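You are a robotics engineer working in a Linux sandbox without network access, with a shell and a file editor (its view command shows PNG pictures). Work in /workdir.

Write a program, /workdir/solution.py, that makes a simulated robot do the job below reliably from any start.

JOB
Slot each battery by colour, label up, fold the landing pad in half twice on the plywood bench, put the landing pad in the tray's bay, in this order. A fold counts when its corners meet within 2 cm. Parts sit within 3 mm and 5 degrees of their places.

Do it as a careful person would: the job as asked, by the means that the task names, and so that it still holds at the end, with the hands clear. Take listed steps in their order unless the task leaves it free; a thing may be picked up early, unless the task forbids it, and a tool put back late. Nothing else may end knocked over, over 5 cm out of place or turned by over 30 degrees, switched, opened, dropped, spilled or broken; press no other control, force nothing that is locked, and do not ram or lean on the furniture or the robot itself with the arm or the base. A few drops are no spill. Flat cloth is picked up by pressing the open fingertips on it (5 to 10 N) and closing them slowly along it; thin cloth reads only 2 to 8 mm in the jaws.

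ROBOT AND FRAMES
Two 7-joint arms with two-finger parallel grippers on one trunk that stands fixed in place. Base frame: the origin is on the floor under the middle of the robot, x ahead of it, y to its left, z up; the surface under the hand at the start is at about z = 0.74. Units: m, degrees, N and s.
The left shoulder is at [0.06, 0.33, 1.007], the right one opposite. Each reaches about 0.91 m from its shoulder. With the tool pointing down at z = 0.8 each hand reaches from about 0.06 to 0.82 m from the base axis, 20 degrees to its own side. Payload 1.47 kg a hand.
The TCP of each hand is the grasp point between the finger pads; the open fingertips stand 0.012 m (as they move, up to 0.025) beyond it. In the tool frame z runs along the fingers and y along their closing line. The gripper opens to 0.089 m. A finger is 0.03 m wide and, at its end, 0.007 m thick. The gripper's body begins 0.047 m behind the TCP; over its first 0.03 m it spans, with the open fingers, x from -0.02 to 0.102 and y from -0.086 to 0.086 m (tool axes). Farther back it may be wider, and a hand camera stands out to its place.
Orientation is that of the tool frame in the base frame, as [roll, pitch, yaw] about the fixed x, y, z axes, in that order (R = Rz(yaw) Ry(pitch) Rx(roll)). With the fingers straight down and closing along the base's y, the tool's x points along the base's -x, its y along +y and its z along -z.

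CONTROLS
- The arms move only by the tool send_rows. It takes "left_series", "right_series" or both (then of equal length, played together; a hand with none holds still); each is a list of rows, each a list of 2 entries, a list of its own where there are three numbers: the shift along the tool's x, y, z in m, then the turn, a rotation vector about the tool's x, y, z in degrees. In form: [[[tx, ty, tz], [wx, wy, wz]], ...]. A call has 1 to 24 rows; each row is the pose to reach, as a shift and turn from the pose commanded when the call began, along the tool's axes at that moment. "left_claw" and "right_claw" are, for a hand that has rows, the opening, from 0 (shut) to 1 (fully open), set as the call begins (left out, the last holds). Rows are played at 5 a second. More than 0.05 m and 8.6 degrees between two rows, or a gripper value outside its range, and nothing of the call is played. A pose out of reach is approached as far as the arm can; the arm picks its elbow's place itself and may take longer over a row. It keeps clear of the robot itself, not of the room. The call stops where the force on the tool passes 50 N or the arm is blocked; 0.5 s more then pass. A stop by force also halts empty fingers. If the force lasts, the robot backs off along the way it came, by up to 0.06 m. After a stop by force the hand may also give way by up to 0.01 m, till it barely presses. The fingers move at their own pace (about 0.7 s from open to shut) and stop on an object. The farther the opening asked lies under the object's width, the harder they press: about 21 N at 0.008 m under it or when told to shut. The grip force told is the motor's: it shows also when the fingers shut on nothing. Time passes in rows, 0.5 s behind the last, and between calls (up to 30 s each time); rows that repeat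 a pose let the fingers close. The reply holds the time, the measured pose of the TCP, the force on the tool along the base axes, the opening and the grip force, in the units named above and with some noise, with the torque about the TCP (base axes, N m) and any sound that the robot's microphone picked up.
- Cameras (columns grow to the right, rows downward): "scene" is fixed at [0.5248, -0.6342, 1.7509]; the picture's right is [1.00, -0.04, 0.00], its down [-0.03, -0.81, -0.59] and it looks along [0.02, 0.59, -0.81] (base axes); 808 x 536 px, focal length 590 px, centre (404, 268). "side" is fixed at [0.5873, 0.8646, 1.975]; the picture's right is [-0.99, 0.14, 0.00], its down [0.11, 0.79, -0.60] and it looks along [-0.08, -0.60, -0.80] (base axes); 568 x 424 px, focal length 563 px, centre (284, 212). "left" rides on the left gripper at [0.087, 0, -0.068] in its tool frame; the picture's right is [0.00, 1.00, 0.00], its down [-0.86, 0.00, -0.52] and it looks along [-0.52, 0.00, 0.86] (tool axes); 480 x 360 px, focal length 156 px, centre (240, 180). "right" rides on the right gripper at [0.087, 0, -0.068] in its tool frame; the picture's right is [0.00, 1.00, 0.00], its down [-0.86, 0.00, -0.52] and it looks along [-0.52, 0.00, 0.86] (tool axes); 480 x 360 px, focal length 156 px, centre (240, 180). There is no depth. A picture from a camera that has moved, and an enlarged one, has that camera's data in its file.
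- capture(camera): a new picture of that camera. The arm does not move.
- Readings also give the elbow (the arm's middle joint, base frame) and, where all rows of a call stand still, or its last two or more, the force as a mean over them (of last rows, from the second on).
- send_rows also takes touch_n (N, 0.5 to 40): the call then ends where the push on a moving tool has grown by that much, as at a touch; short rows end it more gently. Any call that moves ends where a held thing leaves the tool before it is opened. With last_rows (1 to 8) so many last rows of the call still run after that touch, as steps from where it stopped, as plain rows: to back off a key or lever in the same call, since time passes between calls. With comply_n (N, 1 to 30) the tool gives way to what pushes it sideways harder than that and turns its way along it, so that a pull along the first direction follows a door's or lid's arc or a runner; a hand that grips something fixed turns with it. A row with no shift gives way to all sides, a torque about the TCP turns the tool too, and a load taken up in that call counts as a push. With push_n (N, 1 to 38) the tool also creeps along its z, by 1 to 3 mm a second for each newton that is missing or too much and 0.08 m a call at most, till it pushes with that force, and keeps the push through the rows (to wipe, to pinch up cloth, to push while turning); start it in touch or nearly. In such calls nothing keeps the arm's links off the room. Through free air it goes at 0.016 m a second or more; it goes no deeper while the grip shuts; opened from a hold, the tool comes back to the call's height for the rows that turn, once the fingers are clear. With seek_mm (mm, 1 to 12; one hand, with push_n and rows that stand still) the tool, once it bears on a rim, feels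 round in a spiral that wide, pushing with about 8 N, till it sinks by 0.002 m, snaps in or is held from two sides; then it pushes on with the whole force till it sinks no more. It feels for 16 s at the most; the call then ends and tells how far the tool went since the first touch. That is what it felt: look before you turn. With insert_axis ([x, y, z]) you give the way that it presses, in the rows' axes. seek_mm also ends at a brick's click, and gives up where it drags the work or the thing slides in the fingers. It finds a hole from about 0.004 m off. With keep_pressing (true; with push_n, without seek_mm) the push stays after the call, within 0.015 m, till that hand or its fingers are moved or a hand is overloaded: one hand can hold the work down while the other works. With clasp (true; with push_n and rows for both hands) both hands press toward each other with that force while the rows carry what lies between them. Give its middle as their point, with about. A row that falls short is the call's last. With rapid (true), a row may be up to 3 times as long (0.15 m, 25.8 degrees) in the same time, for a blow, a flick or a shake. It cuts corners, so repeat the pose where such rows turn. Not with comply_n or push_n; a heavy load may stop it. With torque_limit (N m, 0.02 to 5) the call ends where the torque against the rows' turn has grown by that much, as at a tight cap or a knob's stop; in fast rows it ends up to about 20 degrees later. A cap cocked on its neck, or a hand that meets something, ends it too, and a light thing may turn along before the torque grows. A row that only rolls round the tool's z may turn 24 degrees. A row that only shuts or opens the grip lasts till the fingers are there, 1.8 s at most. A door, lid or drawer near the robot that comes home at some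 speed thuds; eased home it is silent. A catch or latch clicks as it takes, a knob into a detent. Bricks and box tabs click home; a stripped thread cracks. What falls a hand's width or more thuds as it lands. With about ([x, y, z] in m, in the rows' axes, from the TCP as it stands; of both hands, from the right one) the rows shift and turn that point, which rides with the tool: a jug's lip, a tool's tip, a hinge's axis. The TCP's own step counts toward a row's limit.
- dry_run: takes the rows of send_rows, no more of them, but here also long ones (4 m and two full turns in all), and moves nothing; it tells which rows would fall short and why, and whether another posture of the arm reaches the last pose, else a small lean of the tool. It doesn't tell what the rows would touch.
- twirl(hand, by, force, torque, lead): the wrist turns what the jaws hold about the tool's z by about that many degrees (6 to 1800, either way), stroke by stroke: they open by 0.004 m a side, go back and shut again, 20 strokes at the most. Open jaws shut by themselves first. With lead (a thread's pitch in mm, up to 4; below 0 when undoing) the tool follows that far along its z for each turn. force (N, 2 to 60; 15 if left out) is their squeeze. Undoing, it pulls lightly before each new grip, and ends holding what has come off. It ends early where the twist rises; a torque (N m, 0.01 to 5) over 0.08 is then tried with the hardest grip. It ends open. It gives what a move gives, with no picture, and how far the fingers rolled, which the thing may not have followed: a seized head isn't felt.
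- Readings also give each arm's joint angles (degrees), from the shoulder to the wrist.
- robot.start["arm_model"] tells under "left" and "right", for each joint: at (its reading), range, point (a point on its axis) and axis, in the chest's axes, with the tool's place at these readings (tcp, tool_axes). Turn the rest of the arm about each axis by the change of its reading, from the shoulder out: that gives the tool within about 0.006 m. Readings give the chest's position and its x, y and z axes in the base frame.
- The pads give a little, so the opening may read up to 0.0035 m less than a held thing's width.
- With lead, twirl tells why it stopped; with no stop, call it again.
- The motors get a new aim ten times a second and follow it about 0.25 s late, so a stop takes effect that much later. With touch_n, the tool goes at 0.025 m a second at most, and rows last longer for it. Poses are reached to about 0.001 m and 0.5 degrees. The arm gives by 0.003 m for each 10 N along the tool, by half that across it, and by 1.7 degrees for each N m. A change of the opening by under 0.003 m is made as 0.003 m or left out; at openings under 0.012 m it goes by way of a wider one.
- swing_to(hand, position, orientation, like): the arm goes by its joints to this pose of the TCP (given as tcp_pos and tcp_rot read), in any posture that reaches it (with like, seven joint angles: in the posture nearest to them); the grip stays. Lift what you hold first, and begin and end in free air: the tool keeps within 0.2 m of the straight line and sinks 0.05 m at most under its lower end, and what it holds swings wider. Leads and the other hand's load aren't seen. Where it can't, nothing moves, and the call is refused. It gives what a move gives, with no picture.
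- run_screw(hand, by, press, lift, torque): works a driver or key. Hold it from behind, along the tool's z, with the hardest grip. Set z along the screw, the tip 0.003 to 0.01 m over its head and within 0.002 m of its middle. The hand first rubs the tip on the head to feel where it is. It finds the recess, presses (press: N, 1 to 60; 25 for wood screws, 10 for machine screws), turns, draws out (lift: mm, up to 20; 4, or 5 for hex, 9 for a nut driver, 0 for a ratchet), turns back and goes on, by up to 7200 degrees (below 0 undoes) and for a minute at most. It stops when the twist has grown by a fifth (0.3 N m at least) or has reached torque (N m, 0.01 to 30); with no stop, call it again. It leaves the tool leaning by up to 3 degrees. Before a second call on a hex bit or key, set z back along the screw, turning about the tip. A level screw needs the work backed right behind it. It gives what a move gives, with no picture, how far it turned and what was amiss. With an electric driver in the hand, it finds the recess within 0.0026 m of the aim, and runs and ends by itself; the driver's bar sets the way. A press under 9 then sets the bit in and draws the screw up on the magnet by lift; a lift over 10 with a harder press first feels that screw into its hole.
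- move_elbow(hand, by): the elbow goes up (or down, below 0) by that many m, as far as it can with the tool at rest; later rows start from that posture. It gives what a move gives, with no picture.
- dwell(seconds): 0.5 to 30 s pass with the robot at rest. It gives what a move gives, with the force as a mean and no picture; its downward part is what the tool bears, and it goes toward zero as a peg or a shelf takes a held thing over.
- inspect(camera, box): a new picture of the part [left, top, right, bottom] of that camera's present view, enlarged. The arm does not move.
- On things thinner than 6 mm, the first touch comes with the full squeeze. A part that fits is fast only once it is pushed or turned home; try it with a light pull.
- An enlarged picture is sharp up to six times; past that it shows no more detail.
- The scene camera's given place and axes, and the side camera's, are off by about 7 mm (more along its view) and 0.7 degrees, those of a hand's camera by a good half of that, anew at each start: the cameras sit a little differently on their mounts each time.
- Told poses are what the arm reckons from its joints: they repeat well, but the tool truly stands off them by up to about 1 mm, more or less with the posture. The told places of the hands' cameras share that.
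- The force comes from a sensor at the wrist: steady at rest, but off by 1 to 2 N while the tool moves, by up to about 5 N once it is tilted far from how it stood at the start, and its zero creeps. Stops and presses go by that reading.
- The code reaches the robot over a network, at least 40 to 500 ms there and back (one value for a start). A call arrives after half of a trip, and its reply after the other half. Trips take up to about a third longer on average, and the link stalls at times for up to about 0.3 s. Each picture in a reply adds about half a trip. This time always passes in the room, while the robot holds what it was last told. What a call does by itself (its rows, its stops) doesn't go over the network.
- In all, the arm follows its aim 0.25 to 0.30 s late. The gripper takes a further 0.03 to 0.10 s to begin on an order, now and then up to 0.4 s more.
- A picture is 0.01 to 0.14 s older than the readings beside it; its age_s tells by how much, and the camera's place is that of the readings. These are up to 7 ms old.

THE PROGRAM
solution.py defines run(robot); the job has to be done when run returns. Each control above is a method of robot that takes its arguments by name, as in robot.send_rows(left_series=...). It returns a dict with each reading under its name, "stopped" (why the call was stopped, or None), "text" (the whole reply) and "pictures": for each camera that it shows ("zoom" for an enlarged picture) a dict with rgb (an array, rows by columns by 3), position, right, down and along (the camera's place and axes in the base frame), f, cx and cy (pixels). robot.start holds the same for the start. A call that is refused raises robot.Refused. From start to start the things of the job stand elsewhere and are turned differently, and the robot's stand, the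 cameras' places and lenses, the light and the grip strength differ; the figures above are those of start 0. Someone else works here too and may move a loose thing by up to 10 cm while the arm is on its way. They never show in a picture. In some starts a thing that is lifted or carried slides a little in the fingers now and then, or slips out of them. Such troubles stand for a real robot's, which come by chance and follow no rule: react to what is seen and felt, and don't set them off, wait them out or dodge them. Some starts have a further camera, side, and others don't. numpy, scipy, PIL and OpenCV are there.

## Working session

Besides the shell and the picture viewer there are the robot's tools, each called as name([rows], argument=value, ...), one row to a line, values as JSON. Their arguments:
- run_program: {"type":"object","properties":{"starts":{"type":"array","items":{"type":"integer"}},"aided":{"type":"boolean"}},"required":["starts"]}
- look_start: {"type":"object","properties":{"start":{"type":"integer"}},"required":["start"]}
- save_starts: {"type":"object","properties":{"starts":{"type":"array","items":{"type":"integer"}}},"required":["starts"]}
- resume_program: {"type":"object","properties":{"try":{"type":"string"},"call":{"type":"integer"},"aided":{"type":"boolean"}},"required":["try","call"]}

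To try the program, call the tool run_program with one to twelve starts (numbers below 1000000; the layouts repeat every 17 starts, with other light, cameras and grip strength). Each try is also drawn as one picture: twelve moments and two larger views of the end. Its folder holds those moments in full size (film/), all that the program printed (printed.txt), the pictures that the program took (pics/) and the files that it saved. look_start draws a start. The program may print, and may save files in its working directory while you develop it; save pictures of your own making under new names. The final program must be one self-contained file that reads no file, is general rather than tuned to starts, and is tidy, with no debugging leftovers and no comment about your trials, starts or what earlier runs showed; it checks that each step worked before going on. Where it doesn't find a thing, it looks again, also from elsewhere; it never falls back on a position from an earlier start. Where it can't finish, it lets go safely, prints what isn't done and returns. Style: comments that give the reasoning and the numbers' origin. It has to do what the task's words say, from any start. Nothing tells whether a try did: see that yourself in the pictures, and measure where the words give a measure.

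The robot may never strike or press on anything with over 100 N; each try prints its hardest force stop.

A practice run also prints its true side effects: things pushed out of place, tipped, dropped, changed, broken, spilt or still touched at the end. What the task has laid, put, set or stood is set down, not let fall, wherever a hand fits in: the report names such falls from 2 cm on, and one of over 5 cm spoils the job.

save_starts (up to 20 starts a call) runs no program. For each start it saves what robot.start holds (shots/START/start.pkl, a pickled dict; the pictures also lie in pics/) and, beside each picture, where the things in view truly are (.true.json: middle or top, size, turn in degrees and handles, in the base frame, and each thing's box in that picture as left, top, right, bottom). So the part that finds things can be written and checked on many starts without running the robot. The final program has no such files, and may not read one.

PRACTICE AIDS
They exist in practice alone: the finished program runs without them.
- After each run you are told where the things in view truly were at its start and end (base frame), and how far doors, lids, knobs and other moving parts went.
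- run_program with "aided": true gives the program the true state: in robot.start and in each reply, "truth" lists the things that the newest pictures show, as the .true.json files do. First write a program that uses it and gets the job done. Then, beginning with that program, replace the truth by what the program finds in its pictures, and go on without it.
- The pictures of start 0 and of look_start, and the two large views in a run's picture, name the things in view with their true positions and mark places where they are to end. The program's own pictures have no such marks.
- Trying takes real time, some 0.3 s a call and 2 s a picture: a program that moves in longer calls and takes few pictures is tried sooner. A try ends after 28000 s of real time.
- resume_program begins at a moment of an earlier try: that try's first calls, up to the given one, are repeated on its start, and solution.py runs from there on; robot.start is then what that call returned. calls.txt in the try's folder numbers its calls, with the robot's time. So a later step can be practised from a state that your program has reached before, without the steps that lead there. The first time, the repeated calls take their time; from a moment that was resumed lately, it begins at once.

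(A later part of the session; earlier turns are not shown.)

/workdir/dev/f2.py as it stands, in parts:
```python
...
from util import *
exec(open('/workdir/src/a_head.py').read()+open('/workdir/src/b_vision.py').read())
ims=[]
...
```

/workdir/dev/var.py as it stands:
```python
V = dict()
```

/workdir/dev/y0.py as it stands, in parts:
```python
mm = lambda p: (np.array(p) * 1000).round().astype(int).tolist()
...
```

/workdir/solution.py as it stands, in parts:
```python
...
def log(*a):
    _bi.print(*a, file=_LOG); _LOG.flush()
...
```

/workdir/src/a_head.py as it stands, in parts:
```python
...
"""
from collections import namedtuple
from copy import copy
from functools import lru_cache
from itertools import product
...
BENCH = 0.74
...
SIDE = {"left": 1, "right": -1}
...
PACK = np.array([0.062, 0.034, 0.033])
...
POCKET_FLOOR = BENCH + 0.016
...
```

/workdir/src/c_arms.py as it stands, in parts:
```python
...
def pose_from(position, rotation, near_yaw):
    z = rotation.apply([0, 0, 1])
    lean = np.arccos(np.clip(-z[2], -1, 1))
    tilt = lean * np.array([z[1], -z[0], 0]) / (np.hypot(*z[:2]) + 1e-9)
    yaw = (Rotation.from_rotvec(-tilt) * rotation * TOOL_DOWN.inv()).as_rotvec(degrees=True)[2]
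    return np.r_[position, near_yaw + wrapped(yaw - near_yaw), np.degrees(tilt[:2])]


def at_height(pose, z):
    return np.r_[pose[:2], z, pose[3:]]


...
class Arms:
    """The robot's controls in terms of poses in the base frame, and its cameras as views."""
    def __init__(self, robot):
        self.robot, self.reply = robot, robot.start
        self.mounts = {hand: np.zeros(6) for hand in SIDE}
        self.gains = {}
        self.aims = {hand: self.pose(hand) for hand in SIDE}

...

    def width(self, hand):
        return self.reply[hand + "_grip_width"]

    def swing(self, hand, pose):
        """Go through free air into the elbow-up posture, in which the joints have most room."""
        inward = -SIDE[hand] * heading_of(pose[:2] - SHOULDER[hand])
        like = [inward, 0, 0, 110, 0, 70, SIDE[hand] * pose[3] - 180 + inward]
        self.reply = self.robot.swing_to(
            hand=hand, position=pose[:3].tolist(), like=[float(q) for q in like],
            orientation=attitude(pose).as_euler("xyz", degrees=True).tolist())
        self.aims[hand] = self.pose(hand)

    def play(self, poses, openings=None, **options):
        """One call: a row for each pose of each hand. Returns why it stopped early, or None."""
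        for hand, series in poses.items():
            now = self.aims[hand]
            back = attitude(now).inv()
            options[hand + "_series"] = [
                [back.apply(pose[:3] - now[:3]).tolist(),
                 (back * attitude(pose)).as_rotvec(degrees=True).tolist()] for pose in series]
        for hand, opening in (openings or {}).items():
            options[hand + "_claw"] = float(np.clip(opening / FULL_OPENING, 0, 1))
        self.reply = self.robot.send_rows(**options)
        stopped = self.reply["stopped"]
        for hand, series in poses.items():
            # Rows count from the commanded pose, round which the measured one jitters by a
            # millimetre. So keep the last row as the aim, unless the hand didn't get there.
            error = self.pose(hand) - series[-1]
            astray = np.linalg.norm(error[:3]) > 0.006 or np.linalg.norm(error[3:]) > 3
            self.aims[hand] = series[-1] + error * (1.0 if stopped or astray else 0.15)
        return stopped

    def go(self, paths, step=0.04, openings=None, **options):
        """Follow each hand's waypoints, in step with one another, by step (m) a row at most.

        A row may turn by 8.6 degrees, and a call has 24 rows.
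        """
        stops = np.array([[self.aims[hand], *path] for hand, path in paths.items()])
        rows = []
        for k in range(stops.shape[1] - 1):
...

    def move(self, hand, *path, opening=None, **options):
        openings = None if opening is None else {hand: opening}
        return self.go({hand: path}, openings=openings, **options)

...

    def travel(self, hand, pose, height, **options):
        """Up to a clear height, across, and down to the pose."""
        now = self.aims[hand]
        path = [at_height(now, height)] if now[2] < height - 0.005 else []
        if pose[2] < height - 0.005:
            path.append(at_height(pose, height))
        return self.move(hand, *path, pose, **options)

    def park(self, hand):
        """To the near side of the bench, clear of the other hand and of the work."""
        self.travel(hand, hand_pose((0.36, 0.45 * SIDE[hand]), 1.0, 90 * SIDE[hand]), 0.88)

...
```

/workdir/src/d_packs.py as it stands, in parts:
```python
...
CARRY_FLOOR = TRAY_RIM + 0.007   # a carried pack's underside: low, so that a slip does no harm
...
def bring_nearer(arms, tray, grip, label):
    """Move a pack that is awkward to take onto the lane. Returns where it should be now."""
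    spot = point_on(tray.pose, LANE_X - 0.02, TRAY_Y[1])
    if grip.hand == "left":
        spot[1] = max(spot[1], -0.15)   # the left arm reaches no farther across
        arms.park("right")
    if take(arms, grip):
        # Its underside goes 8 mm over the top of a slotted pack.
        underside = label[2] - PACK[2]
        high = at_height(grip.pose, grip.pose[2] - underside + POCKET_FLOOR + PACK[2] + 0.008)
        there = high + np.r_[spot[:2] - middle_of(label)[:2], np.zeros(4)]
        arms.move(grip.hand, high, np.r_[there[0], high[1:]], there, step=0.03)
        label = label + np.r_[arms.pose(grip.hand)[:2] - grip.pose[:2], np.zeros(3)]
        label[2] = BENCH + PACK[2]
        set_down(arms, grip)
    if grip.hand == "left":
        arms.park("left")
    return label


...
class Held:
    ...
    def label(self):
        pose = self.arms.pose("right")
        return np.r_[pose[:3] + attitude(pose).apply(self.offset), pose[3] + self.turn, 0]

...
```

```bash
cd /workdir && python - <<'E'
def sub(s, old, new):
    assert s.count(old) == 1, (s.count(old), old)
    return s.replace(old, new)
p='src/a_head.py'; s=open(p).read()
s=sub(s,"from collections import namedtuple\n","from collections import namedtuple\nfrom contextlib import suppress\n")
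open(p,'w').write(s)
p='src/c_arms.py'; s=open(p).read()
s=sub(s,s[s.index("        self.aims = {hand: self.pose(hand) for hand in SIDE}"):s.index("    def width(")],'''        self.aims = {hand: np.zeros(6) for hand in SIDE}
        self.aims = {hand: self.pose(hand) for hand in SIDE}

    def pose(self, hand):
        rotation = Rotation.from_euler("xyz", self.reply[hand + "_tcp_rot"], degrees=True)
        return pose_from(np.array(self.reply[hand + "_tcp_pos"]), rotation, self.aims[hand][3])

    def astray(self, hand, pose, distance, angle):
        error = self.pose(hand) - pose
        return np.linalg.norm(error[:3]) > distance or np.linalg.norm(error[3:]) > angle

    def aim_at(self, hand, pose, missed=False):
        """Note the pose that the next call's rows count from.

        That is the commanded one, round which the measured one jitters by a millimetre, unless
        the hand didn't get there.
        """
        self.aims[hand] = pose
        weight = 1.0 if missed or self.astray(hand, pose, 0.006, 3) else 0.15
        self.aims[hand] = pose + weight * (self.pose(hand) - pose)

''')
s=sub(s,"""        like = [inward,""","""        # In that posture joints 1, 3 and 7 are about upright and add up to the yaw.
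        like = [inward,""")
s=sub(s,"""        self.aims[hand] = self.pose(hand)

    def play""","""        self.aim_at(hand, pose, missed=True)

    def play""")
s=sub(s,s[s.index("        stopped = self.reply[\"stopped\"]"):s.index("    def move(")],'''        for hand, series in poses.items():
            self.aim_at(hand, series[-1], missed=bool(self.reply["stopped"]))
        return self.reply["stopped"]

    def go(self, paths, step=0.04, openings=None, **options):
        """Follow each hand's waypoints, in step with one another, by step (m) a row at most.

        A row may turn by 8.6 degrees. A call has 24 rows; the next one begins from where the
        hands have got to, and no path takes half as many calls as are allowed for here.
        """
        stops = np.swapaxes(list(paths.values()), 0, 1)
        for _ in range(8):
            rows = [np.array([self.aims[hand] for hand in paths])]
            for stop in stops:
                start, leg = rows[-1], stop - rows[-1]
                count = 1 + int(max(np.linalg.norm(leg[:, :3], axis=1).max() / step,
                                    np.linalg.norm(leg[:, 3:], axis=1).max() / 7.0))
                rows += [start + leg * (i + 1) / count for i in range(count)]
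            series, stops = np.swapaxes(rows[1:25], 0, 1), rows[25:]
            stopped = self.play(dict(zip(paths, series)), openings, **options)
            if stopped or not stops:
                return stopped
        return "the arm doesn't follow"

''')
s=sub(s,s[s.index("    def travel("):s.index("    def park(")],'''    def travel(self, hand, pose, height, opening=None):
        """Take the empty hand up to a clear height, across, and down to the pose."""
        now = self.aims[hand]
        path = [at_height(now, height)] if now[2] < height - 0.005 else []
        if pose[2] < height - 0.005:
            path.append(at_height(pose, height))
        if not self.move(hand, *path, pose, opening=opening) and self.astray(hand, pose, 0.015, 8):
            # Many turns can wind the arm up against a joint's stop. A swing unwinds it; it may
            # sink by 5 cm, so it is made high up.
            self.move(hand, at_height(self.aims[hand], BENCH + 0.22))
            with suppress(self.robot.Refused):
                self.swing(hand, at_height(pose, BENCH + 0.22))
            self.move(hand, at_height(pose, max(height, pose[2])), pose)

''')
open(p,'w').write(s)
p='src/d_packs.py'; s=open(p).read()
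s=sub(s,"""        # Its underside goes 8 mm over the top of a slotted pack.
        underside = label[2] - PACK[2]
        high = at_height(grip.pose, grip.pose[2] - underside + POCKET_FLOOR + PACK[2] + 0.008)
""","""        # From a pocket, which is 14 mm deep, it has to rise by 2 cm as well.
        high = at_height(grip.pose, grip.pose[2] + max(CARRY_FLOOR + PACK[2] - label[2], 0.02))
""").replace("From a pocket, which is 14 mm deep, it has to rise by 2 cm as well.","From the tray's rim or foam it rises by 2 cm, to come free of whatever it leans on.")
open(p,'w').write(s)
E
cat >> dev/y0.py <<'E'
_aim = Arms.aim_at
def _aim2(self, hand, pose, missed=False):
    self.aims[hand] = pose
    if not missed and self.astray(hand, pose, 0.008, 4):
        import sys
        f = sys._getframe(1); chain = []
        while f and len(chain) < 7: chain.append(f.f_code.co_name); f = f.f_back
        e = self.pose(hand) - pose
        log('@@ ASTRAY', hand, PROXY.n, [c for c in chain if c not in ('play', 'go', 'move', 'w')][:2], mm(e[:3]), e[3:].round().tolist()); log('   joints', self.reply[hand + '_joint angles'])
    _aim(self, hand, pose, missed)
Arms.aim_at = _aim2
E
./build.sh final; awk 'length>100{print FILENAME": "FNR": "length}' solution.py; dev/v.sh dr ""
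```

```text
(no output)
```

run_program(starts=[3,2,29], aided=true)

```text
start 3: the program ran to its end; ended at 630 s after 440 calls; force stops 0; side effects: none; picture: runs/100_start3/film.png
truly, at the start (base frame, m): green flight pack middle [0.614, -0.195, 0.756], turned -85.0 degrees; pink flight pack middle [0.533, -0.056, 0.757], turned -74.0 degrees; white flight pack middle [0.551, -0.185, 0.756], turned -79.0 degrees; blue flight pack middle [0.621, -0.062, 0.756], turned -89.0 degrees; landing pad middle [0.607, 0.132, 0.741], its own corners [[0.43, 0.278, 0.741], [0.464, -0.048, 0.741], [0.796, -0.003, 0.741], [0.66, 0.16, 0.741]], 89% lying open; plywood bench top [0.625, -0.325, 0.74], turned -90.0 degrees; tray's bay top [0.714, -0.45, 0.744], turned -90.0 degrees
truly, at the end (base frame, m): green flight pack middle [0.539, -0.34, 0.772], turned -90.0 degrees; pink flight pack middle [0.539, -0.415, 0.772], turned -90.0 degrees; white flight pack middle [0.538, -0.488, 0.772], turned -89.0 degrees; blue flight pack middle [0.538, -0.563, 0.772], turned -90.0 degrees; landing pad middle [0.608, 0.132, 0.741], its own corners [[0.43, 0.278, 0.741], [0.465, -0.048, 0.741], [0.796, -0.003, 0.741], [0.66, 0.16, 0.741]], 89% lying open; plywood bench top [0.625, -0.325, 0.74], turned -90.0 degrees; tray's bay top [0.715, -0.45, 0.744], turned -90.0 degrees; grey field tray middle [0.671, -0.45, 0.758], turned -90.0 degrees; white lead middle [0.6, 0.535, 0.742]; yellow lead middle [0.6, 0.68, 0.742]; white plug middle [0.698, 0.495, 0.746], turned -90.0 degrees; white plug middle [0.698, 0.575, 0.746], turned -90.0 degrees

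start 2: the program ran to its end; ended at 568 s after 385 calls; force stops 0; side effects: none; picture: runs/100_start2/film.png
truly, at the start (base frame, m): green flight pack middle [0.625, -0.108, 0.756], turned -74.0 degrees; pink flight pack middle [0.543, 0.014, 0.756], turned -91.0 degrees; white flight pack middle [0.549, -0.097, 0.756], turned -73.0 degrees; blue flight pack middle [0.615, 0.042, 0.756], turned -106.0 degrees; landing pad middle [0.62, 0.303, 0.741], its own corners [[0.458, 0.467, 0.741], [0.461, 0.14, 0.741], [0.791, 0.148, 0.741], [0.677, 0.327, 0.741]], 88% lying open; plywood bench top [0.625, -0.225, 0.74], turned -90.0 degrees; tray's bay top [0.714, -0.35, 0.744], turned -90.0 degrees; grey field tray middle [0.67, -0.35, 0.758], turned -90.0 degrees
truly, at the end (base frame, m): green flight pack middle [0.579, -0.222, 0.772], turned -91.0 degrees; pink flight pack middle [0.577, -0.296, 0.772], turned -91.0 degrees; white flight pack middle [0.576, -0.371, 0.772], turned -91.0 degrees; blue flight pack middle [0.577, -0.445, 0.772], turned -91.0 degrees; landing pad middle [0.62, 0.303, 0.741], its own corners [[0.458, 0.467, 0.741], [0.461, 0.14, 0.741], [0.791, 0.148, 0.741], [0.677, 0.327, 0.741]], 88% lying open; plywood bench top [0.625, -0.225, 0.74], turned -90.0 degrees; tray's bay top [0.754, -0.334, 0.744], turned -91.0 degrees; grey field tray middle [0.71, -0.334, 0.758], turned -91.0 degrees; white lead middle [0.6, 0.635, 0.742]; white plug middle [0.698, 0.595, 0.746], turned -90.0 degrees

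start 29: the program ran to its end; ended at 551 s after 376 calls; force stops 0; side effects: none; picture: runs/100_start29/film.png
truly, at the start (base frame, m): green flight pack middle [0.714, -0.038, 0.756], turned -89.0 degrees; pink flight pack middle [0.573, 0.136, 0.756], turned -71.0 degrees; white flight pack middle [0.603, -0.04, 0.756], turned -76.0 degrees; blue flight pack middle [0.674, 0.098, 0.756], turned -98.0 degrees; landing pad middle [0.735, 0.343, 0.741], its own corners [[0.577, 0.51, 0.741], [0.575, 0.183, 0.741], [0.905, 0.186, 0.741], [0.793, 0.367, 0.741]], 88% lying open; plywood bench top [0.675, -0.125, 0.74], turned -90.0 degrees; tray's bay top [0.764, -0.25, 0.744], turned -90.0 degrees; grey field tray middle [0.72, -0.25, 0.758], turned -90.0 degrees
truly, at the end (base frame, m): green flight pack middle [0.587, -0.14, 0.772], turned -90.0 degrees; pink flight pack middle [0.588, -0.212, 0.772], turned -90.0 degrees; white flight pack middle [0.588, -0.287, 0.772], turned -90.0 degrees; blue flight pack middle [0.588, -0.362, 0.772], turned -90.0 degrees; landing pad middle [0.735, 0.343, 0.741], its own corners [[0.577, 0.51, 0.741], [0.575, 0.183, 0.741], [0.905, 0.186, 0.741], [0.793, 0.367, 0.741]], 88% lying open; plywood bench top [0.675, -0.125, 0.74], turned -90.0 degrees; tray's bay top [0.764, -0.25, 0.744], turned -90.0 degrees; grey field tray middle [0.72, -0.25, 0.758], turned -90.0 degrees
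```

```bash
cd /workdir && cat > dev/d.sh <<'E'
#!/bin/bash
for d in /workdir/runs/$1_start*; do echo "== $d"; grep -E "@@|swing_to|>> (take|carry|bring|is_slotted True|look_closely None)" $d/log.txt | cut -c1-130 | sed -E 's/  */ /g; s/>> //; s/carry_and_insert/ci/; s/look_closely/lc/; s/@@ //; s/, /,/g; s/.*swing_to.*/SWING/' | tr '\n' '|' | cut -c1-3000; echo; done
E
chmod +x dev/d.sh; dev/d.sh 100
```

```text
== /workdir/runs/100_start2
SWING|SWING| take True|DROP 1 0.011 ([515,-315,787],-90.0,0)| ci False| take True| ci False| take True| ci True| is_slotted True| take True|DROP 2 -0.029 ([448,-389,757],-82.0,90)| ci False| lc None| lc None|tumbled ([447,-390,755],[278.0,0.0,90.0])|again ([377,-390,756],90.0,0)| take True| ci False| take True| ci True| is_slotted True|ASTRAY right 203 ['travel','lc'] [-2,-9,1] [0.0,0.0,0.0]|ASTRAY right 206 ['travel','take'] [-2,-9,38] [2.0,0.0,0.0]|ASTRAY right 207 ['travel','take'] [0,0,-107] [-0.0,-0.0,0.0]|SWING| take True|DROP 3 -0.019 ([473,-460,757],-90.0,90)| ci False| lc None| lc None|tumbled ([472,-461,755],[270.0,0.0,88.0])|ASTRAY right 279 ['let_go','turn_label_up'] [0,0,-14] [-0.0,0.0,0.0]|again ([376,-461,756],90.0,0)|ASTRAY right 281 ['travel','refind_tray'] [-112,-122,-86] [-90.0,-0.0,-58.0]|ASTRAY right 282 ['travel','refind_tray'] [0,0,-124] [0.0,0.0,-0.0]|SWING| take True| ci False| take True| ci False| take True| ci True| is_slotted True| take True|DROP 0 -0.012 ([543,-221,791],-91.0,14)| ci False| take True| bring_nearer [ 0.4528 -0.1831 0.773 268.9858 -6.3325]| take True| ci True| is_slotted True|

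== /workdir/runs/100_start29
SWING|SWING| take True| bring_nearer [ 0.4626 -0.0998 0.773 288.7756 0. ]| take True|DROP 1 -0.029 ([502,-216,757],-81.0,90)| ci False| lc None| lc None|tumbled ([503,-216,756],[280.0,0.0,90.0])|again ([427,-217,756],90.0,0)| take True| ci True| is_slotted True| take True|DROP 2 -0.012 ([552,-287,791],-90.0,14)| ci False| take True| bring_nearer [ 0.4616 -0.1004 0.773 269.9659 -2.3102]| take False| lc None|again ([424,-126,756],-90.0,0)| take True| ci True| is_slotted True| take True| bring_nearer [ 0.4606 -0.1003 0.773 261.6318 0. ]| take True|DROP 3 0.011 ([568,-361,787],-93.0,0)| ci False| take True| ci True| is_slotted True| take True| bring_nearer [ 0.4605 -0.1006 0.773 271.0331 0. ]| take True|DROP 0 0.017 ([586,-139,779],-90.0,45)| ci False| lc None| lc None|tumbled ([587,-139,777],[270.0,0.0,-45.0])|again ([443,-139,756],-90.0,0)| take True| ci True| is_slotted True|

== /workdir/runs/100_start3
SWING|SWING| take True|DROP 1 -0.003 ([506,-416,790],-86.0,11)| ci False| take True| ci False| take False| lc None|again ([425,-477,756],-90.0,0)| take True| ci True| is_slotted True| take True|DROP 2 0.024 ([539,-487,778],-90.0,32)| ci False| lc None|again ([539,-487,778],-90.0,32)| take False| bring_nearer [ 0.5496 -0.5082 0.7666 270.1965 -0.4362]| lc None| lc None|tumbled ([539,-490,777],[271.0,-0.0,-36.0])|again ([395,-490,756],-90.0,0)| take True| ci True| is_slotted True| take True|DROP 0 -0.019 ([465,-343,757],-91.0,90)| ci False| lc None| lc None|tumbled ([467,-344,755],[268.0,-1.0,89.0])|ASTRAY right 282 ['turn_label_up','find_again'] [1,0,38] [0.0,0.0,3.0]|ASTRAY right 284 ['let_go','turn_label_up'] [0,0,-55] [0.0,0.0,0.0]|again ([380,-342,756],89.0,0)|ASTRAY right 286 ['travel','refind_tray'] [-112,95,-78] [-90.0,0.0,-55.0]|ASTRAY right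 287 ['travel','refind_tray'] [0,0,-116] [-0.0,0.0,-0.0]|SWING| take True| ci False| take True| ci True| is_slotted True| take True|DROP 3 -0.024 ([465,-569,757],-75.0,90)| ci False| lc None| lc None|tumbled ([466,-569,755],[285.0,0.0,88.0])|again ([380,-570,756],90.0,0)| take True| ci False| take True| ci True| is_slotted True|
```

```bash
cd /workdir && ls && wc -l src/* && cat build.sh && cat dev/v.sh && cat src/a_head.py
```

```text
build.sh
dev
log.txt
pics
runs
shots
solution.py
src
start0
   84 src/a_head.py
  272 src/b_vision.py
  213 src/c_arms.py
  354 src/d_packs.py
  472 src/e_pad.py
   38 src/f_main.py
 1433 total
#!/bin/bash
# build.sh final | dev [extra.py...]
cd /workdir
if [ "$1" = final ]; then cat src/*.py > solution.py; else shift; cat src/*.py "$@" dev/wrap.py dev/trace.py > solution.py; fi
cd /tmp && python -c "import sys; sys.path.insert(0,'/workdir'); import solution"
#!/bin/bash
cd /workdir; echo "V = dict($2)" > dev/var.py; ./build.sh dev dev/y0.py dev/k.py $(for f in ${1//,/ }; do echo dev/$f.py; done) dev/var.py
"""Slot the flight packs by colour, fold the landing pad twice, lay it in the tray's bay.

Lengths are in m and angles in degrees, in the base frame. All places come from the two hand
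cameras, which are first calibrated on the tray's colour strips and on a pack's label; the
constants are sizes of the things and of the robot.
"""
from collections import namedtuple
from contextlib import suppress
from copy import copy
from functools import lru_cache
from itertools import product

import cv2
import numpy as np
from scipy.ndimage import gaussian_filter1d
from scipy.optimize import least_squares
from scipy.spatial.transform import Rotation

# The robot, from its data sheet and its arm model.
BENCH = 0.74
SHOULDER = {"left": np.array([0.06, 0.33]), "right": np.array([0.06, -0.33])}
SHOULDER_Z = 1.007
SIDE = {"left": 1, "right": -1}
FULL_OPENING = 0.089
CAMERA_ON_TOOL = np.array([0.087, 0.0, -0.068])
TOOL_DOWN = Rotation.from_euler("xyz", [180, 0, 180], degrees=True)
FINGER = 0.03    # its width
TIP = 0.025      # nearly shut fingertips stand this far beyond the TCP
WRIST = 0.247    # from the TCP back to the wrist's middle
REACH = 0.69     # from a shoulder to the wrist's middle, less 2 cm to spare

# The things, as measured in the cameras' pictures.
PACK = np.array([0.062, 0.034, 0.033])
LABEL_OFFSET = 0.0056             # from the pack's middle, along it
PAD = 0.33                        # the side of the spread landing pad
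FOAM = BENCH + 0.030              # top of the foam, on which the colour strips lie
POCKET_FLOOR = BENCH + 0.016
BAY_FLOOR = BENCH + 0.004
TRAY_RIM = BENCH + 0.036
# The tray's frame has its origin amid the strips, and its x toward the bay.
TRAY_X, TRAY_Y = (-0.016, 0.344), (-0.155, 0.155)
SLOT_Y = 0.074 * np.array([1.5, 0.5, -0.5, -1.5])
POCKET_X = 0.031
BAY_X, BAY = 0.208, (0.264, 0.302)   # the bay's middle and its size


class Unfinished(Exception):
    """A step that could not be made to work."""


# ---------------------------------------------------------------- geometry

def wrapped(angle, period=360.0):
    return (angle + period / 2) % period - period / 2


def unit(heading):
    return np.array([np.cos(np.radians(heading)), np.sin(np.radians(heading))])


def heading_of(vector):
    return np.degrees(np.arctan2(vector[1], vector[0]))


def frame(turn):
    """Rows: the directions ahead and to the left, turned by some degrees."""
    return np.array([unit(turn), unit(turn + 90)])


def axes_of(pose):
    """Rows x, y, z of a flat thing whose pose is (x, y, z, yaw, pitch), and maybe a roll too."""
    return Rotation.from_euler("ZYX"[:len(pose) - 3], pose[3:], degrees=True).as_matrix().T


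def point_on(pose, x, y=0.0, z=0.0):
    return pose[:3] + np.array([x, y, z]) @ axes_of(pose)


def outside(points, pose, xs, ys):
    """How far the nearest of some points lies outside a rectangle in the frame of a pose."""
    x, y = frame(pose[3]) @ (points[:, :2] - pose[:2]).T
    return np.max([xs[0] - x, x - xs[1], ys[0] - y, y - ys[1]], axis=0).min()
```

```bash
cd /workdir && cat src/c_arms.py
```

```text
# ---------------------------------------------------------------- arms

def hand_pose(xy, z, yaw, tilt=(0.0, 0.0)):
    """A hand's pose: TCP, yaw from tool-down, and a tilt (rotation vector about base x, y).

    Yaw is not wrapped. It runs from 0 to 330 for the left wrist and from 0 to -330 for the
    right one, so that a straight line between two poses never meets the wrist's stop.
    """
    return np.r_[xy[:2], z, yaw, tilt]


def attitude(pose):
    return (Rotation.from_rotvec([pose[4], pose[5], 0], degrees=True)
            * Rotation.from_euler("z", pose[3], degrees=True) * TOOL_DOWN)


def pose_from(position, rotation, near_yaw):
    z = rotation.apply([0, 0, 1])
    lean = np.arccos(np.clip(-z[2], -1, 1))
    tilt = lean * np.array([z[1], -z[0], 0]) / (np.hypot(*z[:2]) + 1e-9)
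    yaw = (Rotation.from_rotvec(-tilt) * rotation * TOOL_DOWN.inv()).as_rotvec(degrees=True)[2]
    return np.r_[position, near_yaw + wrapped(yaw - near_yaw), np.degrees(tilt[:2])]


def at_height(pose, z):
    return np.r_[pose[:2], z, pose[3:]]


def tips_at(opening):
    """The fingers swing on links, so their tips go farther from the TCP as they close."""
    return np.interp(opening, (0.03, 0.06, FULL_OPENING), (TIP, 0.021, 0.013))


def camera_at(place, yaw):
    """The upright hand pose that puts the hand's camera at a place."""
    tcp = place - attitude(hand_pose((0, 0), 0, yaw)).apply(CAMERA_ON_TOOL)
    return hand_pose(tcp, tcp[2], yaw)


def leaning(degrees, heading):
    """The tilt that points the fingers toward a heading and takes the wrist the other way."""
    return degrees * unit(heading - 90)


def overreach(hand, pose):
    """By how much the wrist would be too far from the shoulder; below 0 where it isn't."""
    wrist = pose[:3] - attitude(pose).apply([0, 0, WRIST])
    return np.linalg.norm(wrist - np.r_[SHOULDER[hand], SHOULDER_Z]) - REACH


def within_reach(hand, pose):
    """The pose, drawn toward the shoulder as far as need be."""
    pose = pose.copy()
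    while overreach(hand, pose) > 0:
        pose[:2] += 0.01 * (SHOULDER[hand] - pose[:2])
    return pose


def leaned(hand, pose):
    """The pose, leaned about the fingertips just as far as the arm needs to reach it."""
    heading = heading_of(pose[:2] - SHOULDER[hand])
    for lean in range(0, 50, 2):
        result = pose + np.r_[np.zeros(4), leaning(lean, heading)]
        result[:3] += attitude(pose).apply([0, 0, TIP]) - attitude(result).apply([0, 0, TIP])
        if overreach(hand, result) < 0:
            break
    return result


class Arms:
    """The robot's controls in terms of poses in the base frame, and its cameras as views."""

    def __init__(self, robot):
        self.robot, self.reply = robot, robot.start
        self.mounts = {hand: np.zeros(6) for hand in SIDE}
        self.gains = {}
        self.aims = {hand: np.zeros(6) for hand in SIDE}
        self.aims = {hand: self.pose(hand) for hand in SIDE}

    def pose(self, hand):
        rotation = Rotation.from_euler("xyz", self.reply[hand + "_tcp_rot"], degrees=True)
        return pose_from(np.array(self.reply[hand + "_tcp_pos"]), rotation, self.aims[hand][3])

    def astray(self, hand, pose, distance, angle):
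        error = self.pose(hand) - pose
        return np.linalg.norm(error[:3]) > distance or np.linalg.norm(error[3:]) > angle

    def aim_at(self, hand, pose, missed=False):
        """Note the pose that the next call's rows count from.

        That is the commanded one, round which the measured one jitters by a millimetre, unless
        the hand didn't get there.
        """
        self.aims[hand] = pose
        weight = 1.0 if missed or self.astray(hand, pose, 0.006, 3) else 0.15
        self.aims[hand] = pose + weight * (self.pose(hand) - pose)

    def width(self, hand):
        return self.reply[hand + "_grip_width"]

    def swing(self, hand, pose):
        """Go through free air into the elbow-up posture, in which the joints have most room."""
        inward = -SIDE[hand] * heading_of(pose[:2] - SHOULDER[hand])
        # In that posture joints 1, 3 and 7 are about upright and add up to the yaw.
        like = [inward, 0, 0, 110, 0, 70, SIDE[hand] * pose[3] - 180 + inward]
        self.reply = self.robot.swing_to(
            hand=hand, position=pose[:3].tolist(), like=[float(q) for q in like],
            orientation=attitude(pose).as_euler("xyz", degrees=True).tolist())
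        self.aim_at(hand, pose, missed=True)

    def play(self, poses, openings=None, **options):
        """One call: a row for each pose of each hand. Returns why it stopped early, or None."""
        for hand, series in poses.items():
            now = self.aims[hand]
            back = attitude(now).inv()
            options[hand + "_series"] = [
                [back.apply(pose[:3] - now[:3]).tolist(),
                 (back * attitude(pose)).as_rotvec(degrees=True).tolist()] for pose in series]
        for hand, opening in (openings or {}).items():
            options[hand + "_claw"] = float(np.clip(opening / FULL_OPENING, 0, 1))
        self.reply = self.robot.send_rows(**options)
        for hand, series in poses.items():
            self.aim_at(hand, series[-1], missed=bool(self.reply["stopped"]))
        return self.reply["stopped"]

    def go(self, paths, step=0.04, openings=None, **options):
        """Follow each hand's waypoints, in step with one another, by step (m) a row at most.

        A row may turn by 8.6 degrees. A call has 24 rows; the next one begins from where the
        hands have got to, and no path takes half as many calls as are allowed for here.
        """
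        stops = np.swapaxes(list(paths.values()), 0, 1)
        for _ in range(8):
            rows = [np.array([self.aims[hand] for hand in paths])]
            for stop in stops:
                start, leg = rows[-1], stop - rows[-1]
                count = 1 + int(max(np.linalg.norm(leg[:, :3], axis=1).max() / step,
                                    np.linalg.norm(leg[:, 3:], axis=1).max() / 7.0))
                rows += [start + leg * (i + 1) / count for i in range(count)]
            series, stops = np.swapaxes(rows[1:25], 0, 1), rows[25:]
            stopped = self.play(dict(zip(paths, series)), openings, **options)
            if stopped or not stops:
                return stopped
        return "the arm doesn't follow"

    def move(self, hand, *path, opening=None, **options):
        openings = None if opening is None else {hand: opening}
        return self.go({hand: path}, openings=openings, **options)

    def set_opening(self, hand, opening):
        self.play({hand: [self.aims[hand]]}, {hand: opening})

    def travel(self, hand, pose, height, opening=None):
        """Take the empty hand up to a clear height, across, and down to the pose."""
        now = self.aims[hand]
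        path = [at_height(now, height)] if now[2] < height - 0.005 else []
        if pose[2] < height - 0.005:
            path.append(at_height(pose, height))
        if not self.move(hand, *path, pose, opening=opening) and self.astray(hand, pose, 0.015, 8):
            # Many turns can wind the arm up against a joint's stop. A swing unwinds it; it may
            # sink by 5 cm, so it is made high up.
            self.move(hand, at_height(self.aims[hand], BENCH + 0.22))
            with suppress(self.robot.Refused):
                self.swing(hand, at_height(pose, BENCH + 0.22))
            self.move(hand, at_height(pose, max(height, pose[2])), pose)

    def park(self, hand):
        """To the near side of the bench, clear of the other hand and of the work."""
        self.travel(hand, hand_pose((0.36, 0.45 * SIDE[hand]), 1.0, 90 * SIDE[hand]), 0.88)

    def look(self, hand, around=None, radius=0.0):
        """A new view: the whole picture, or enlarged on a level rectangle around a point."""
        picture = self.robot.capture(camera=hand)["pictures"][hand]
        if hand not in self.gains:
            self.gains[hand] = wood_gains(View(picture, self.mounts[hand], np.ones(3)))
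        view = View(picture, self.mounts[hand], self.gains[hand])
        if around is None:
            return view
        corners = np.c_[np.multiply(list(product((-1, 1), repeat=2)), radius), np.zeros(4)]
        pixels, size = view.project(around[:3] + corners), np.array(view.rgb.shape[1::-1])
        # More than six times shows no more detail.
        half = size / 2 * np.clip((np.ptp(pixels, axis=0) / size).max(), 1 / 6, 1)
        middle = np.clip((pixels.min(axis=0) + pixels.max(axis=0)) / 2, half, size - half)
        box = [int(v) for v in np.r_[middle - half, middle + half]]
        picture = self.robot.inspect(camera=hand, box=box)["pictures"]["zoom"]
        return View(picture, self.mounts[hand], self.gains[hand])


def calibrate(arms, hand, mark, pose, stations, span):
    """Find the error of a hand camera's mount, by seeing one mark from several sides.

    As told, the camera is several millimetres off, and a pocket leaves only one to spare.
    Returns the mark's pose, or None if the views don't agree: the mark may have been moved.
    """
    views, sightings = [], []
    for station in stations:
        arms.move(hand, within_reach(hand, station))
        views.append(arms.look(hand, pose, span))
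        hits = mark.search(views[-1], pose, 0.025, pose[2] + np.linspace(-0.014, 0.014, 5),
                           pose[3] + np.array([-4, 0, 4]), least=0.5)
        if not hits:
            return None
        sightings.append(mark.fit(views[-1], hits[0], (0, 1, 2, 3), (0.003, 0.002, 0.0015))[2])
    free = [0, 1, 3, *range(5, 11)]   # the mark's x, y and yaw, and all of the mount
    pose, mount, _ = mark.solve(sightings, pose, free)
    sightings = [(view.remount(mount), *mark.edges(view, pose, 0.002)) for view in views]
    pose, mount, support = mark.solve(sightings, pose, free)
    if support < 0.6 * len(views) * len(mark.points):
        return None
    arms.mounts[hand] = mount
    return pose
```

```bash
cd /workdir && cat src/d_packs.py
```

```text
# ---------------------------------------------------------------- the packs

Tray = namedtuple("Tray", "pose chromas")
Grip = namedtuple("Grip", "hand pose width")

HOVER = BENCH + 0.11             # the fingertips clear a slotted pack by 4 cm
GRIP_BELOW_TOP = 0.016           # a slotted pack stands 19 mm out of the foam
CARRY_FLOOR = TRAY_RIM + 0.007   # a carried pack's underside: low, so that a slip does no harm
LANE_X = -0.075                  # in the tray's frame: bare bench between the tray and the robot
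TRIES = 28                       # a pack needs one, and up to three more for each slip or shift
# Places of the right camera, 0.3 m over the packs, that between them see all the bench aslant.
SURVEY = [(0.42, -0.03), (0.42, 0.17), (0.42, -0.3), (0.6, 0.05), (0.58, 0.22), (0.62, -0.25),
          (0.3, 0.0)]


def find_tray(arms):
    """Find the colour strips, and calibrate the right camera on them."""
    for xy in ((0.56, -0.25), (0.52, -0.45), (0.52, -0.05)):
        arms.swing("right", hand_pose(xy, 1.02, -180))
        hits = STRIPS.search(arms.look("right"), np.array(xy), 0.35, [FOAM], range(-42, 43, 3),
                             cell=0.002)
        if not hits:
            continue
        # Three sides and three heights tell the camera's shift from its turn.
        stations = [camera_at(point_on(hits[0], *offset), yaw) for offset, yaw in (
            ((0, -0.06, 0.27), -270), ((0.02, 0, 0.19), -180), ((0.03, 0.15, 0.15), -90),
            ((0, 0.06, 0.27), -90))]
        pose = calibrate(arms, "right", STRIPS, hits[0], stations, (0.04, 0.16))
        if pose is not None:
            view = arms.look("right")
            return Tray(pose, [chroma(view.colour(pose, (-0.005, 0.005), (y - 0.02, y + 0.02)))
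                               for y in SLOT_Y])
    raise Unfinished("I can't find the tray")


def survey(arms, tray, wanted, near=None):
    """Look from place after place till the wanted packs are seen: {slot: label pose}."""
    first = [] if near is None else [near[:2] + (-0.08, 0.12), near[:2] + (0.05, 0.15)]
    found = {}
    for x, y in first + SURVEY:
        station = within_reach("right", camera_at(np.array([x, y, BENCH + 0.33]), -90))
        arms.travel("right", station, HOVER, opening=FULL_OPENING)
        view = arms.look("right")
        for pack in packs_in(view, view.place[:2] + (0.1, -0.08), 0.25, tray.chromas):
            found.setdefault(pack.slot, pack.label)
        if set(wanted) <= set(found):
            break
    return {slot: found[slot] for slot in wanted if slot in found}


def calibrate_left(arms, labels):
    """Calibrate the left camera on the label that is nearest to it. True if that worked."""
    label = min(labels.values(), key=lambda pose: np.linalg.norm(pose[:2] - SHOULDER["left"]))
    stations = [camera_at(label[:3] + (-0.1, -0.04, 0.2), 90)]
    stations += [hand_pose(label, HOVER, yaw) for yaw in (90, 180, 270)]
    arms.park("right")
    done = calibrate(arms, "left", LABEL, label, stations, 0.05) is not None
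    arms.park("left")
    return done


def finger_room(grip, tray, others):
    """The gap between the open fingers (30 by 7 mm) and the tray or the other packs."""
    inner, outer = grip.width / 2 + 0.007, grip.width / 2 + 0.014
    corners = list(product((-FINGER / 2, 0, FINGER / 2), (-outer, -inner, inner, outer), [TIP]))
    points = grip.pose[:3] + attitude(grip.pose).apply(corners)
    xs, ys = np.outer(PACK[:2], (-0.5, 0.5))
    gaps = [outside(points, label, xs - LABEL_OFFSET, ys) for label in others]
    if grip.pose[2] - TIP < FOAM:
        gaps.append(outside(points, tray.pose, TRAY_X, TRAY_Y))
    return min(gaps, default=1.0)


def grips_on(label):
    """All grips on a pack. The first is the one for slotting: right hand, upright, across it.

    The others only serve to bring it nearer: by its ends, with the left hand, or leaning round
    the jaws' closing line, which keeps the pads flat on the pack and adds up to 0.14 m of reach.
    """
    top = middle_of(label)
    for lean, hand, turn in product((0, 20, 35), ("right", "left"), (0, 180, 90, 270)):
        yaw = 90 * SIDE[hand] + wrapped(label[3] - 90, 180) + SIDE[hand] * turn
        yaw = SIDE[hand] * (SIDE[hand] * yaw % 360)
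        if abs(yaw) < 300:
            pose = hand_pose(top, 0, yaw, leaning(lean, yaw + 180))
            pose[:3] = top - (0, 0, GRIP_BELOW_TOP) - attitude(pose).apply([0, 0, TIP])
            yield Grip(hand, pose, PACK[0] if turn % 180 else PACK[1])


def choose_grip(label, tray, others):
    """The first grip within reach that has room for the fingers, and its place in that order."""
    grips = [(rank, grip) for rank, grip in enumerate(grips_on(label))
             if overreach(grip.hand, grip.pose) < 0]
    if not grips:
        raise Unfinished("a pack lies out of reach")
    return max(grips, key=lambda item: (min(finger_room(item[1], tray, others), 0.001), -item[0]))


def look_closely(arms, tray, slot, label):
    """The label's exact pose, seen from the right hand hovering over it; None if it is gone."""
    yaw = -90 + wrapped(label[3] - 90, 180)
    station = hand_pose(middle_of(label), HOVER + label[2] - BENCH - PACK[2], yaw)
    if overreach("right", station) > 0:
        station = within_reach("right", hand_pose(station, station[2] + 0.03, -90))
    arms.travel("right", station, HOVER, opening=0.048)
    view = arms.look("right", label, 0.06)
    for pack in packs_in(view, label, 0.04, tray.chromas, (BENCH, POCKET_FLOOR, FOAM)):
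        if pack.slot == slot:
            pose, support, _ = LABEL.fit(view, pack.label, (0, 1, 2, 3, 4))
            # On the bench its height and pitch are known, which sharpens the rest.
            if abs(pose[2] - BENCH - PACK[2]) < 0.003:
                pose, support, _ = LABEL.fit(view, np.r_[pose[:2], BENCH + PACK[2], pose[3], 0])
            return pose if support >= 10 else None
    return None


def take(arms, grip):
    """Lower the open fingers round a pack and shut them. True if they hold its width."""
    hand, above = grip.hand, at_height(grip.pose, grip.pose[2] + 0.03)
    arms.travel(hand, above, max(HOVER, above[2]), opening=grip.width + 0.014)
    if not arms.move(hand, grip.pose, grip.pose, touch_n=4):
        arms.set_opening(hand, 0)
        if abs(arms.width(hand) - grip.width) < 0.004:
            return True
    let_go(arms, hand, grip.width)
    return False


def let_go(arms, hand, width):
    arms.set_opening(hand, width + 0.011)
    arms.move(hand, at_height(arms.aims[hand], max(HOVER, arms.aims[hand][2] + 0.03)))


def set_down(arms, grip):
    """Lower the held pack till the bench takes it, and let go."""
    if arms.width(grip.hand) > 0.02:
        arms.move(grip.hand, at_height(arms.aims[grip.hand], BENCH + 0.035), step=0.005, touch_n=3)
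    let_go(arms, grip.hand, grip.width)


def bring_nearer(arms, tray, grip, label):
    """Move a pack that is awkward to take onto the lane. Returns where it should be now."""
    spot = point_on(tray.pose, LANE_X - 0.02, TRAY_Y[1])
    if grip.hand == "left":
        spot[1] = max(spot[1], -0.15)   # the left arm reaches no farther across
        arms.park("right")
    if take(arms, grip):
        # From the tray's rim or foam it rises by 2 cm, to come free of whatever it leans on.
        high = at_height(grip.pose, grip.pose[2] + max(CARRY_FLOOR + PACK[2] - label[2], 0.02))
        there = high + np.r_[spot[:2] - middle_of(label)[:2], np.zeros(4)]
        arms.move(grip.hand, high, np.r_[there[0], high[1:]], there, step=0.03)
        label = label + np.r_[arms.pose(grip.hand)[:2] - grip.pose[:2], np.zeros(3)]
        label[2] = BENCH + PACK[2]
        set_down(arms, grip)
    if grip.hand == "left":
        arms.park("left")
    return label


def find_tumbled(arms, near, known):
    """Look at a place from all round, for a pack that has fallen and doesn't lie label up."""
    views, spot = [], np.r_[near[:2], FOAM]
    for yaw in range(0, -360, -45):
        # From here the camera looks 47 degrees aslant, and so sees the sides of things too.
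        station = hand_pose(spot[:2] - 0.09 * unit(yaw), HOVER + 0.01, yaw)
        arms.travel("right", within_reach("right", station), HOVER, opening=FULL_OPENING)
        views.append(arms.look("right", spot, 0.08))
    return tumbled_label(views, print_place(views, spot, 0.11, known))


def turn_label_up(arms, tray, label):
    """Take a tumbled pack by its ends, and set it down on the lane with the hand leaned.

    That rolls it round the jaws' closing line. The camera has to be on the label's side, so that
    it goes up; a lean of 58 degrees leaves the gripper's body 4 cm over the bench, and from 32
    degrees a pack falls flat by itself. Returns where the pack should be now.
    """
    along, _, normal = axes_of(label)
    middle = point_on(label, -LABEL_OFFSET, 0, -PACK[2] / 2)
    level = np.cross(along, (0, 0, 1))
    level *= np.copysign(1 / np.linalg.norm(level), level @ normal)
    down = np.cross(along, level)
    down *= -np.sign(down[2])
    rotation = Rotation.from_matrix(np.array([level, np.cross(down, level), down]).T)
    pose = pose_from(middle, rotation, -165)
    if outside(middle[None], tray.pose, TRAY_X, TRAY_Y) < 0:
        pose[2] = max(pose[2], TRAY_RIM + 0.004)
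    pose[:3] -= tips_at(PACK[0]) * down
    # Slotted packs are 12 mm apart, and a finger is 7 mm thick.
    above = pose - np.r_[0.035 * down, np.zeros(3)]
    arms.travel("right", above, HOVER, opening=PACK[0] + 0.007)
    arms.move("right", pose, pose, touch_n=4)
    arms.set_opening("right", 0)
    if abs(arms.width("right") - PACK[0]) > 0.004:
        let_go(arms, "right", PACK[0] - 0.004)
        return label[:5]
    spot = point_on(tray.pose, LANE_X - 0.04, np.clip(middle[1] - tray.pose[1], *TRAY_Y))
    lean = min(np.degrees(np.arctan2(normal @ level, -normal @ down)), 58)
    end = hand_pose(spot, BENCH + 0.045, -180, leaning(lean, 0))
    end[:3] -= attitude(end).apply([0, 0, tips_at(PACK[0])])
    high = BENCH + 0.095
    arms.move("right", at_height(pose, high), hand_pose(spot, high, pose[3]),
              hand_pose(spot, high - 0.02, -180), end, step=0.03)
    spot[:2] = arms.pose("right")[:2]
    if arms.width("right") > 0.02:
        arms.move("right", at_height(end, end[2] - 0.04), step=0.005, touch_n=3)
    let_go(arms, "right", PACK[0])
    return np.r_[spot[:2], BENCH + PACK[2], 90, 0]


def find_again(arms, tray, slot, labels):
    """Look for a pack that isn't where it was last seen, and set it right if it has tumbled."""
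    labels.update(survey(arms, tray, [slot], labels[slot]))
    if look_closely(arms, tray, slot, labels[slot]) is None:
        label = find_tumbled(arms, labels[slot], [labels[k] for k in labels if k != slot])
        if label is not None:
            labels[slot] = turn_label_up(arms, tray, label)


def seated(tray_pose, slot, floor=POCKET_FLOOR):
    """The label's pose when the pack is on this floor at its pocket, readable from the robot."""
    pocket = point_on(tray_pose, POCKET_X, SLOT_Y[slot] - LABEL_OFFSET)
    return np.r_[pocket[:2], floor + PACK[2], tray_pose[3] - 90, 0]


class Held:
    """A pack in the right hand. The jaws square and centre it; the hover told the rest."""

    def __init__(self, arms, label):
        self.arms, pose = arms, arms.pose("right")
        self.turn = round((label[3] - pose[3]) / 180) * 180
        self.offset = attitude(pose).inv().apply(label[:3] - pose[:3]) * (1, 0, 1)

    def label(self):
        pose = self.arms.pose("right")
        return np.r_[pose[:3] + attitude(pose).apply(self.offset), pose[3] + self.turn, 0]

    def hand_for(self, label):
        pose = hand_pose(label, label[2], (label[3] - self.turn) % 360 - 360)
        pose[:3] -= attitude(pose).apply(self.offset)
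        return pose

    def look(self):
        """A view of the pack and what is below it; None if it has slid or is gone."""
        if self.arms.width("right") < 0.02:
            return None
        expected = self.label()
        view = self.arms.look("right", expected, 0.06)
        # The label's far edge is seen at 55 degrees, where it blurs into the pack's end.
        seen, support, _ = LABEL.fit(view, expected, (0, 1), (0.003, 0.002, 0.0015), cone=51)
        along, across, _ = attitude(self.arms.pose("right")).inv().apply(seen[:3] - expected[:3])
        if support < 5 or abs(along) > 0.0015 or abs(across) > 0.002:
            return None
        # Sideways it can't have moved: that is the camera's own error, which the strips share.
        self.offset[1] += across
        return view


def carry_and_insert(arms, tray, slot, held):
    """Carry the held pack along the lane and lower it into its pocket. True if it went in."""
    over = held.hand_for(seated(tray.pose, slot, CARRY_FLOOR))
    lane = hand_pose(point_on(tray.pose, LANE_X, SLOT_Y[slot]), over[2], over[3])
    start = at_height(arms.aims["right"], max(over[2], arms.aims["right"][2] + 0.02))
    corner = hand_pose((lane[0], start[1]), start[2], lane[3])
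    if arms.move("right", start, corner, lane, step=0.03) or held.look() is None:
        return False
    top = held.hand_for(seated(tray.pose, slot, FOAM + 0.005))
    stopped = arms.move("right", over, top, step=0.03)
    for _ in range(3):
        view = None if stopped else held.look()
        if view is None:
            break
        # Strips seen more aslant than 42 degrees are partly behind the fingers.
        pose, support, _ = STRIPS.fit(view, tray.pose, (0, 1), cone=42)
        if support < 5:
            break
        top = held.hand_for(seated(pose, slot, FOAM + 0.005))
        bottom = held.hand_for(seated(pose, slot))
        arms.move("right", top, top)
        arms.move("right", at_height(bottom, bottom[2] - 0.003), step=0.003, touch_n=3)
        # A pack that has caught on the foam stops 14 mm short.
        if arms.pose("right")[2] < bottom[2] + 0.004:
            let_go(arms, "right", PACK[1])
            return True
        stopped = arms.move("right", top)
    if arms.width("right") > 0.02:
        high = over[2] + 0.015
        arms.move("right", at_height(arms.aims["right"], high), at_height(lane, high), step=0.03)
    return False


def is_slotted(tray, slot, label):
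    """Within 2.5 mm and 4 degrees of its place, a little inside what the job allows."""
    goal = seated(tray.pose, slot)
    return (label is not None and abs(wrapped(label[3] - goal[3], 180)) < 4 and abs(label[4]) < 4
            and np.abs(middle_of(label) - middle_of(goal)).max() < 0.0025)


def refind_tray(arms, tray):
    """The tray as it stands now: it is light, and a touch can shift it."""
    arms.travel("right", camera_at(point_on(tray.pose, -0.02, 0.1, 0.22), -90), HOVER)
    view = arms.look("right", tray.pose, (0.1, 0.2))
    hits = STRIPS.search(view, tray.pose, 0.12, [FOAM], tray.pose[3] + np.arange(-30, 31, 2),
                         cell=0.0015)
    return tray._replace(pose=STRIPS.fit(view, hits[0])[0]) if hits else find_tray(arms)


def slot_one(arms, tray, slot, labels):
    """One try at one pack. Updates labels with where it was last seen; True once it is in."""
    label = look_closely(arms, tray, slot, labels[slot])
    if label is None:
        find_again(arms, tray, slot, labels)
        return False
    labels[slot] = label
    if is_slotted(tray, slot, label):
        return True
    rank, grip = choose_grip(label, tray, [labels[k] for k in labels if k != slot])
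    if rank > 0 or abs(label[4]) > 2:
        labels[slot] = bring_nearer(arms, tray, grip, label)
    elif take(arms, grip):
        held = Held(arms, label)
        if carry_and_insert(arms, tray, slot, held):
            labels[slot] = seated(tray.pose, slot)
            return is_slotted(tray, slot, look_closely(arms, tray, slot, labels[slot]))
        labels[slot] = np.r_[held.label()[:2], BENCH + PACK[2], held.label()[3:]]
        set_down(arms, grip)
    return False


def slot_packs(arms, tray):
    """Slot all four packs, the nearest first so that none is carried over another."""
    slots = range(len(SLOT_Y))
    for _ in range(3):
        labels = survey(arms, tray, slots)
        if labels and calibrate_left(arms, labels):
            break
    else:
        raise Unfinished("I can't make out the packs")
    todo = set(slots)
    for _ in range(TRIES):
        if todo - set(labels):
            labels.update(survey(arms, tray, todo - set(labels)))
        if not todo & set(labels):
            break
        slot = min(todo & set(labels), key=lambda k: labels[k][0])
        if slot_one(arms, tray, slot, labels):
            todo.remove(slot)
        else:
            tray = refind_tray(arms, tray)
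    if todo:
        raise Unfinished(f"{len(todo)} of the packs aren't in their slots")
    return tray
```

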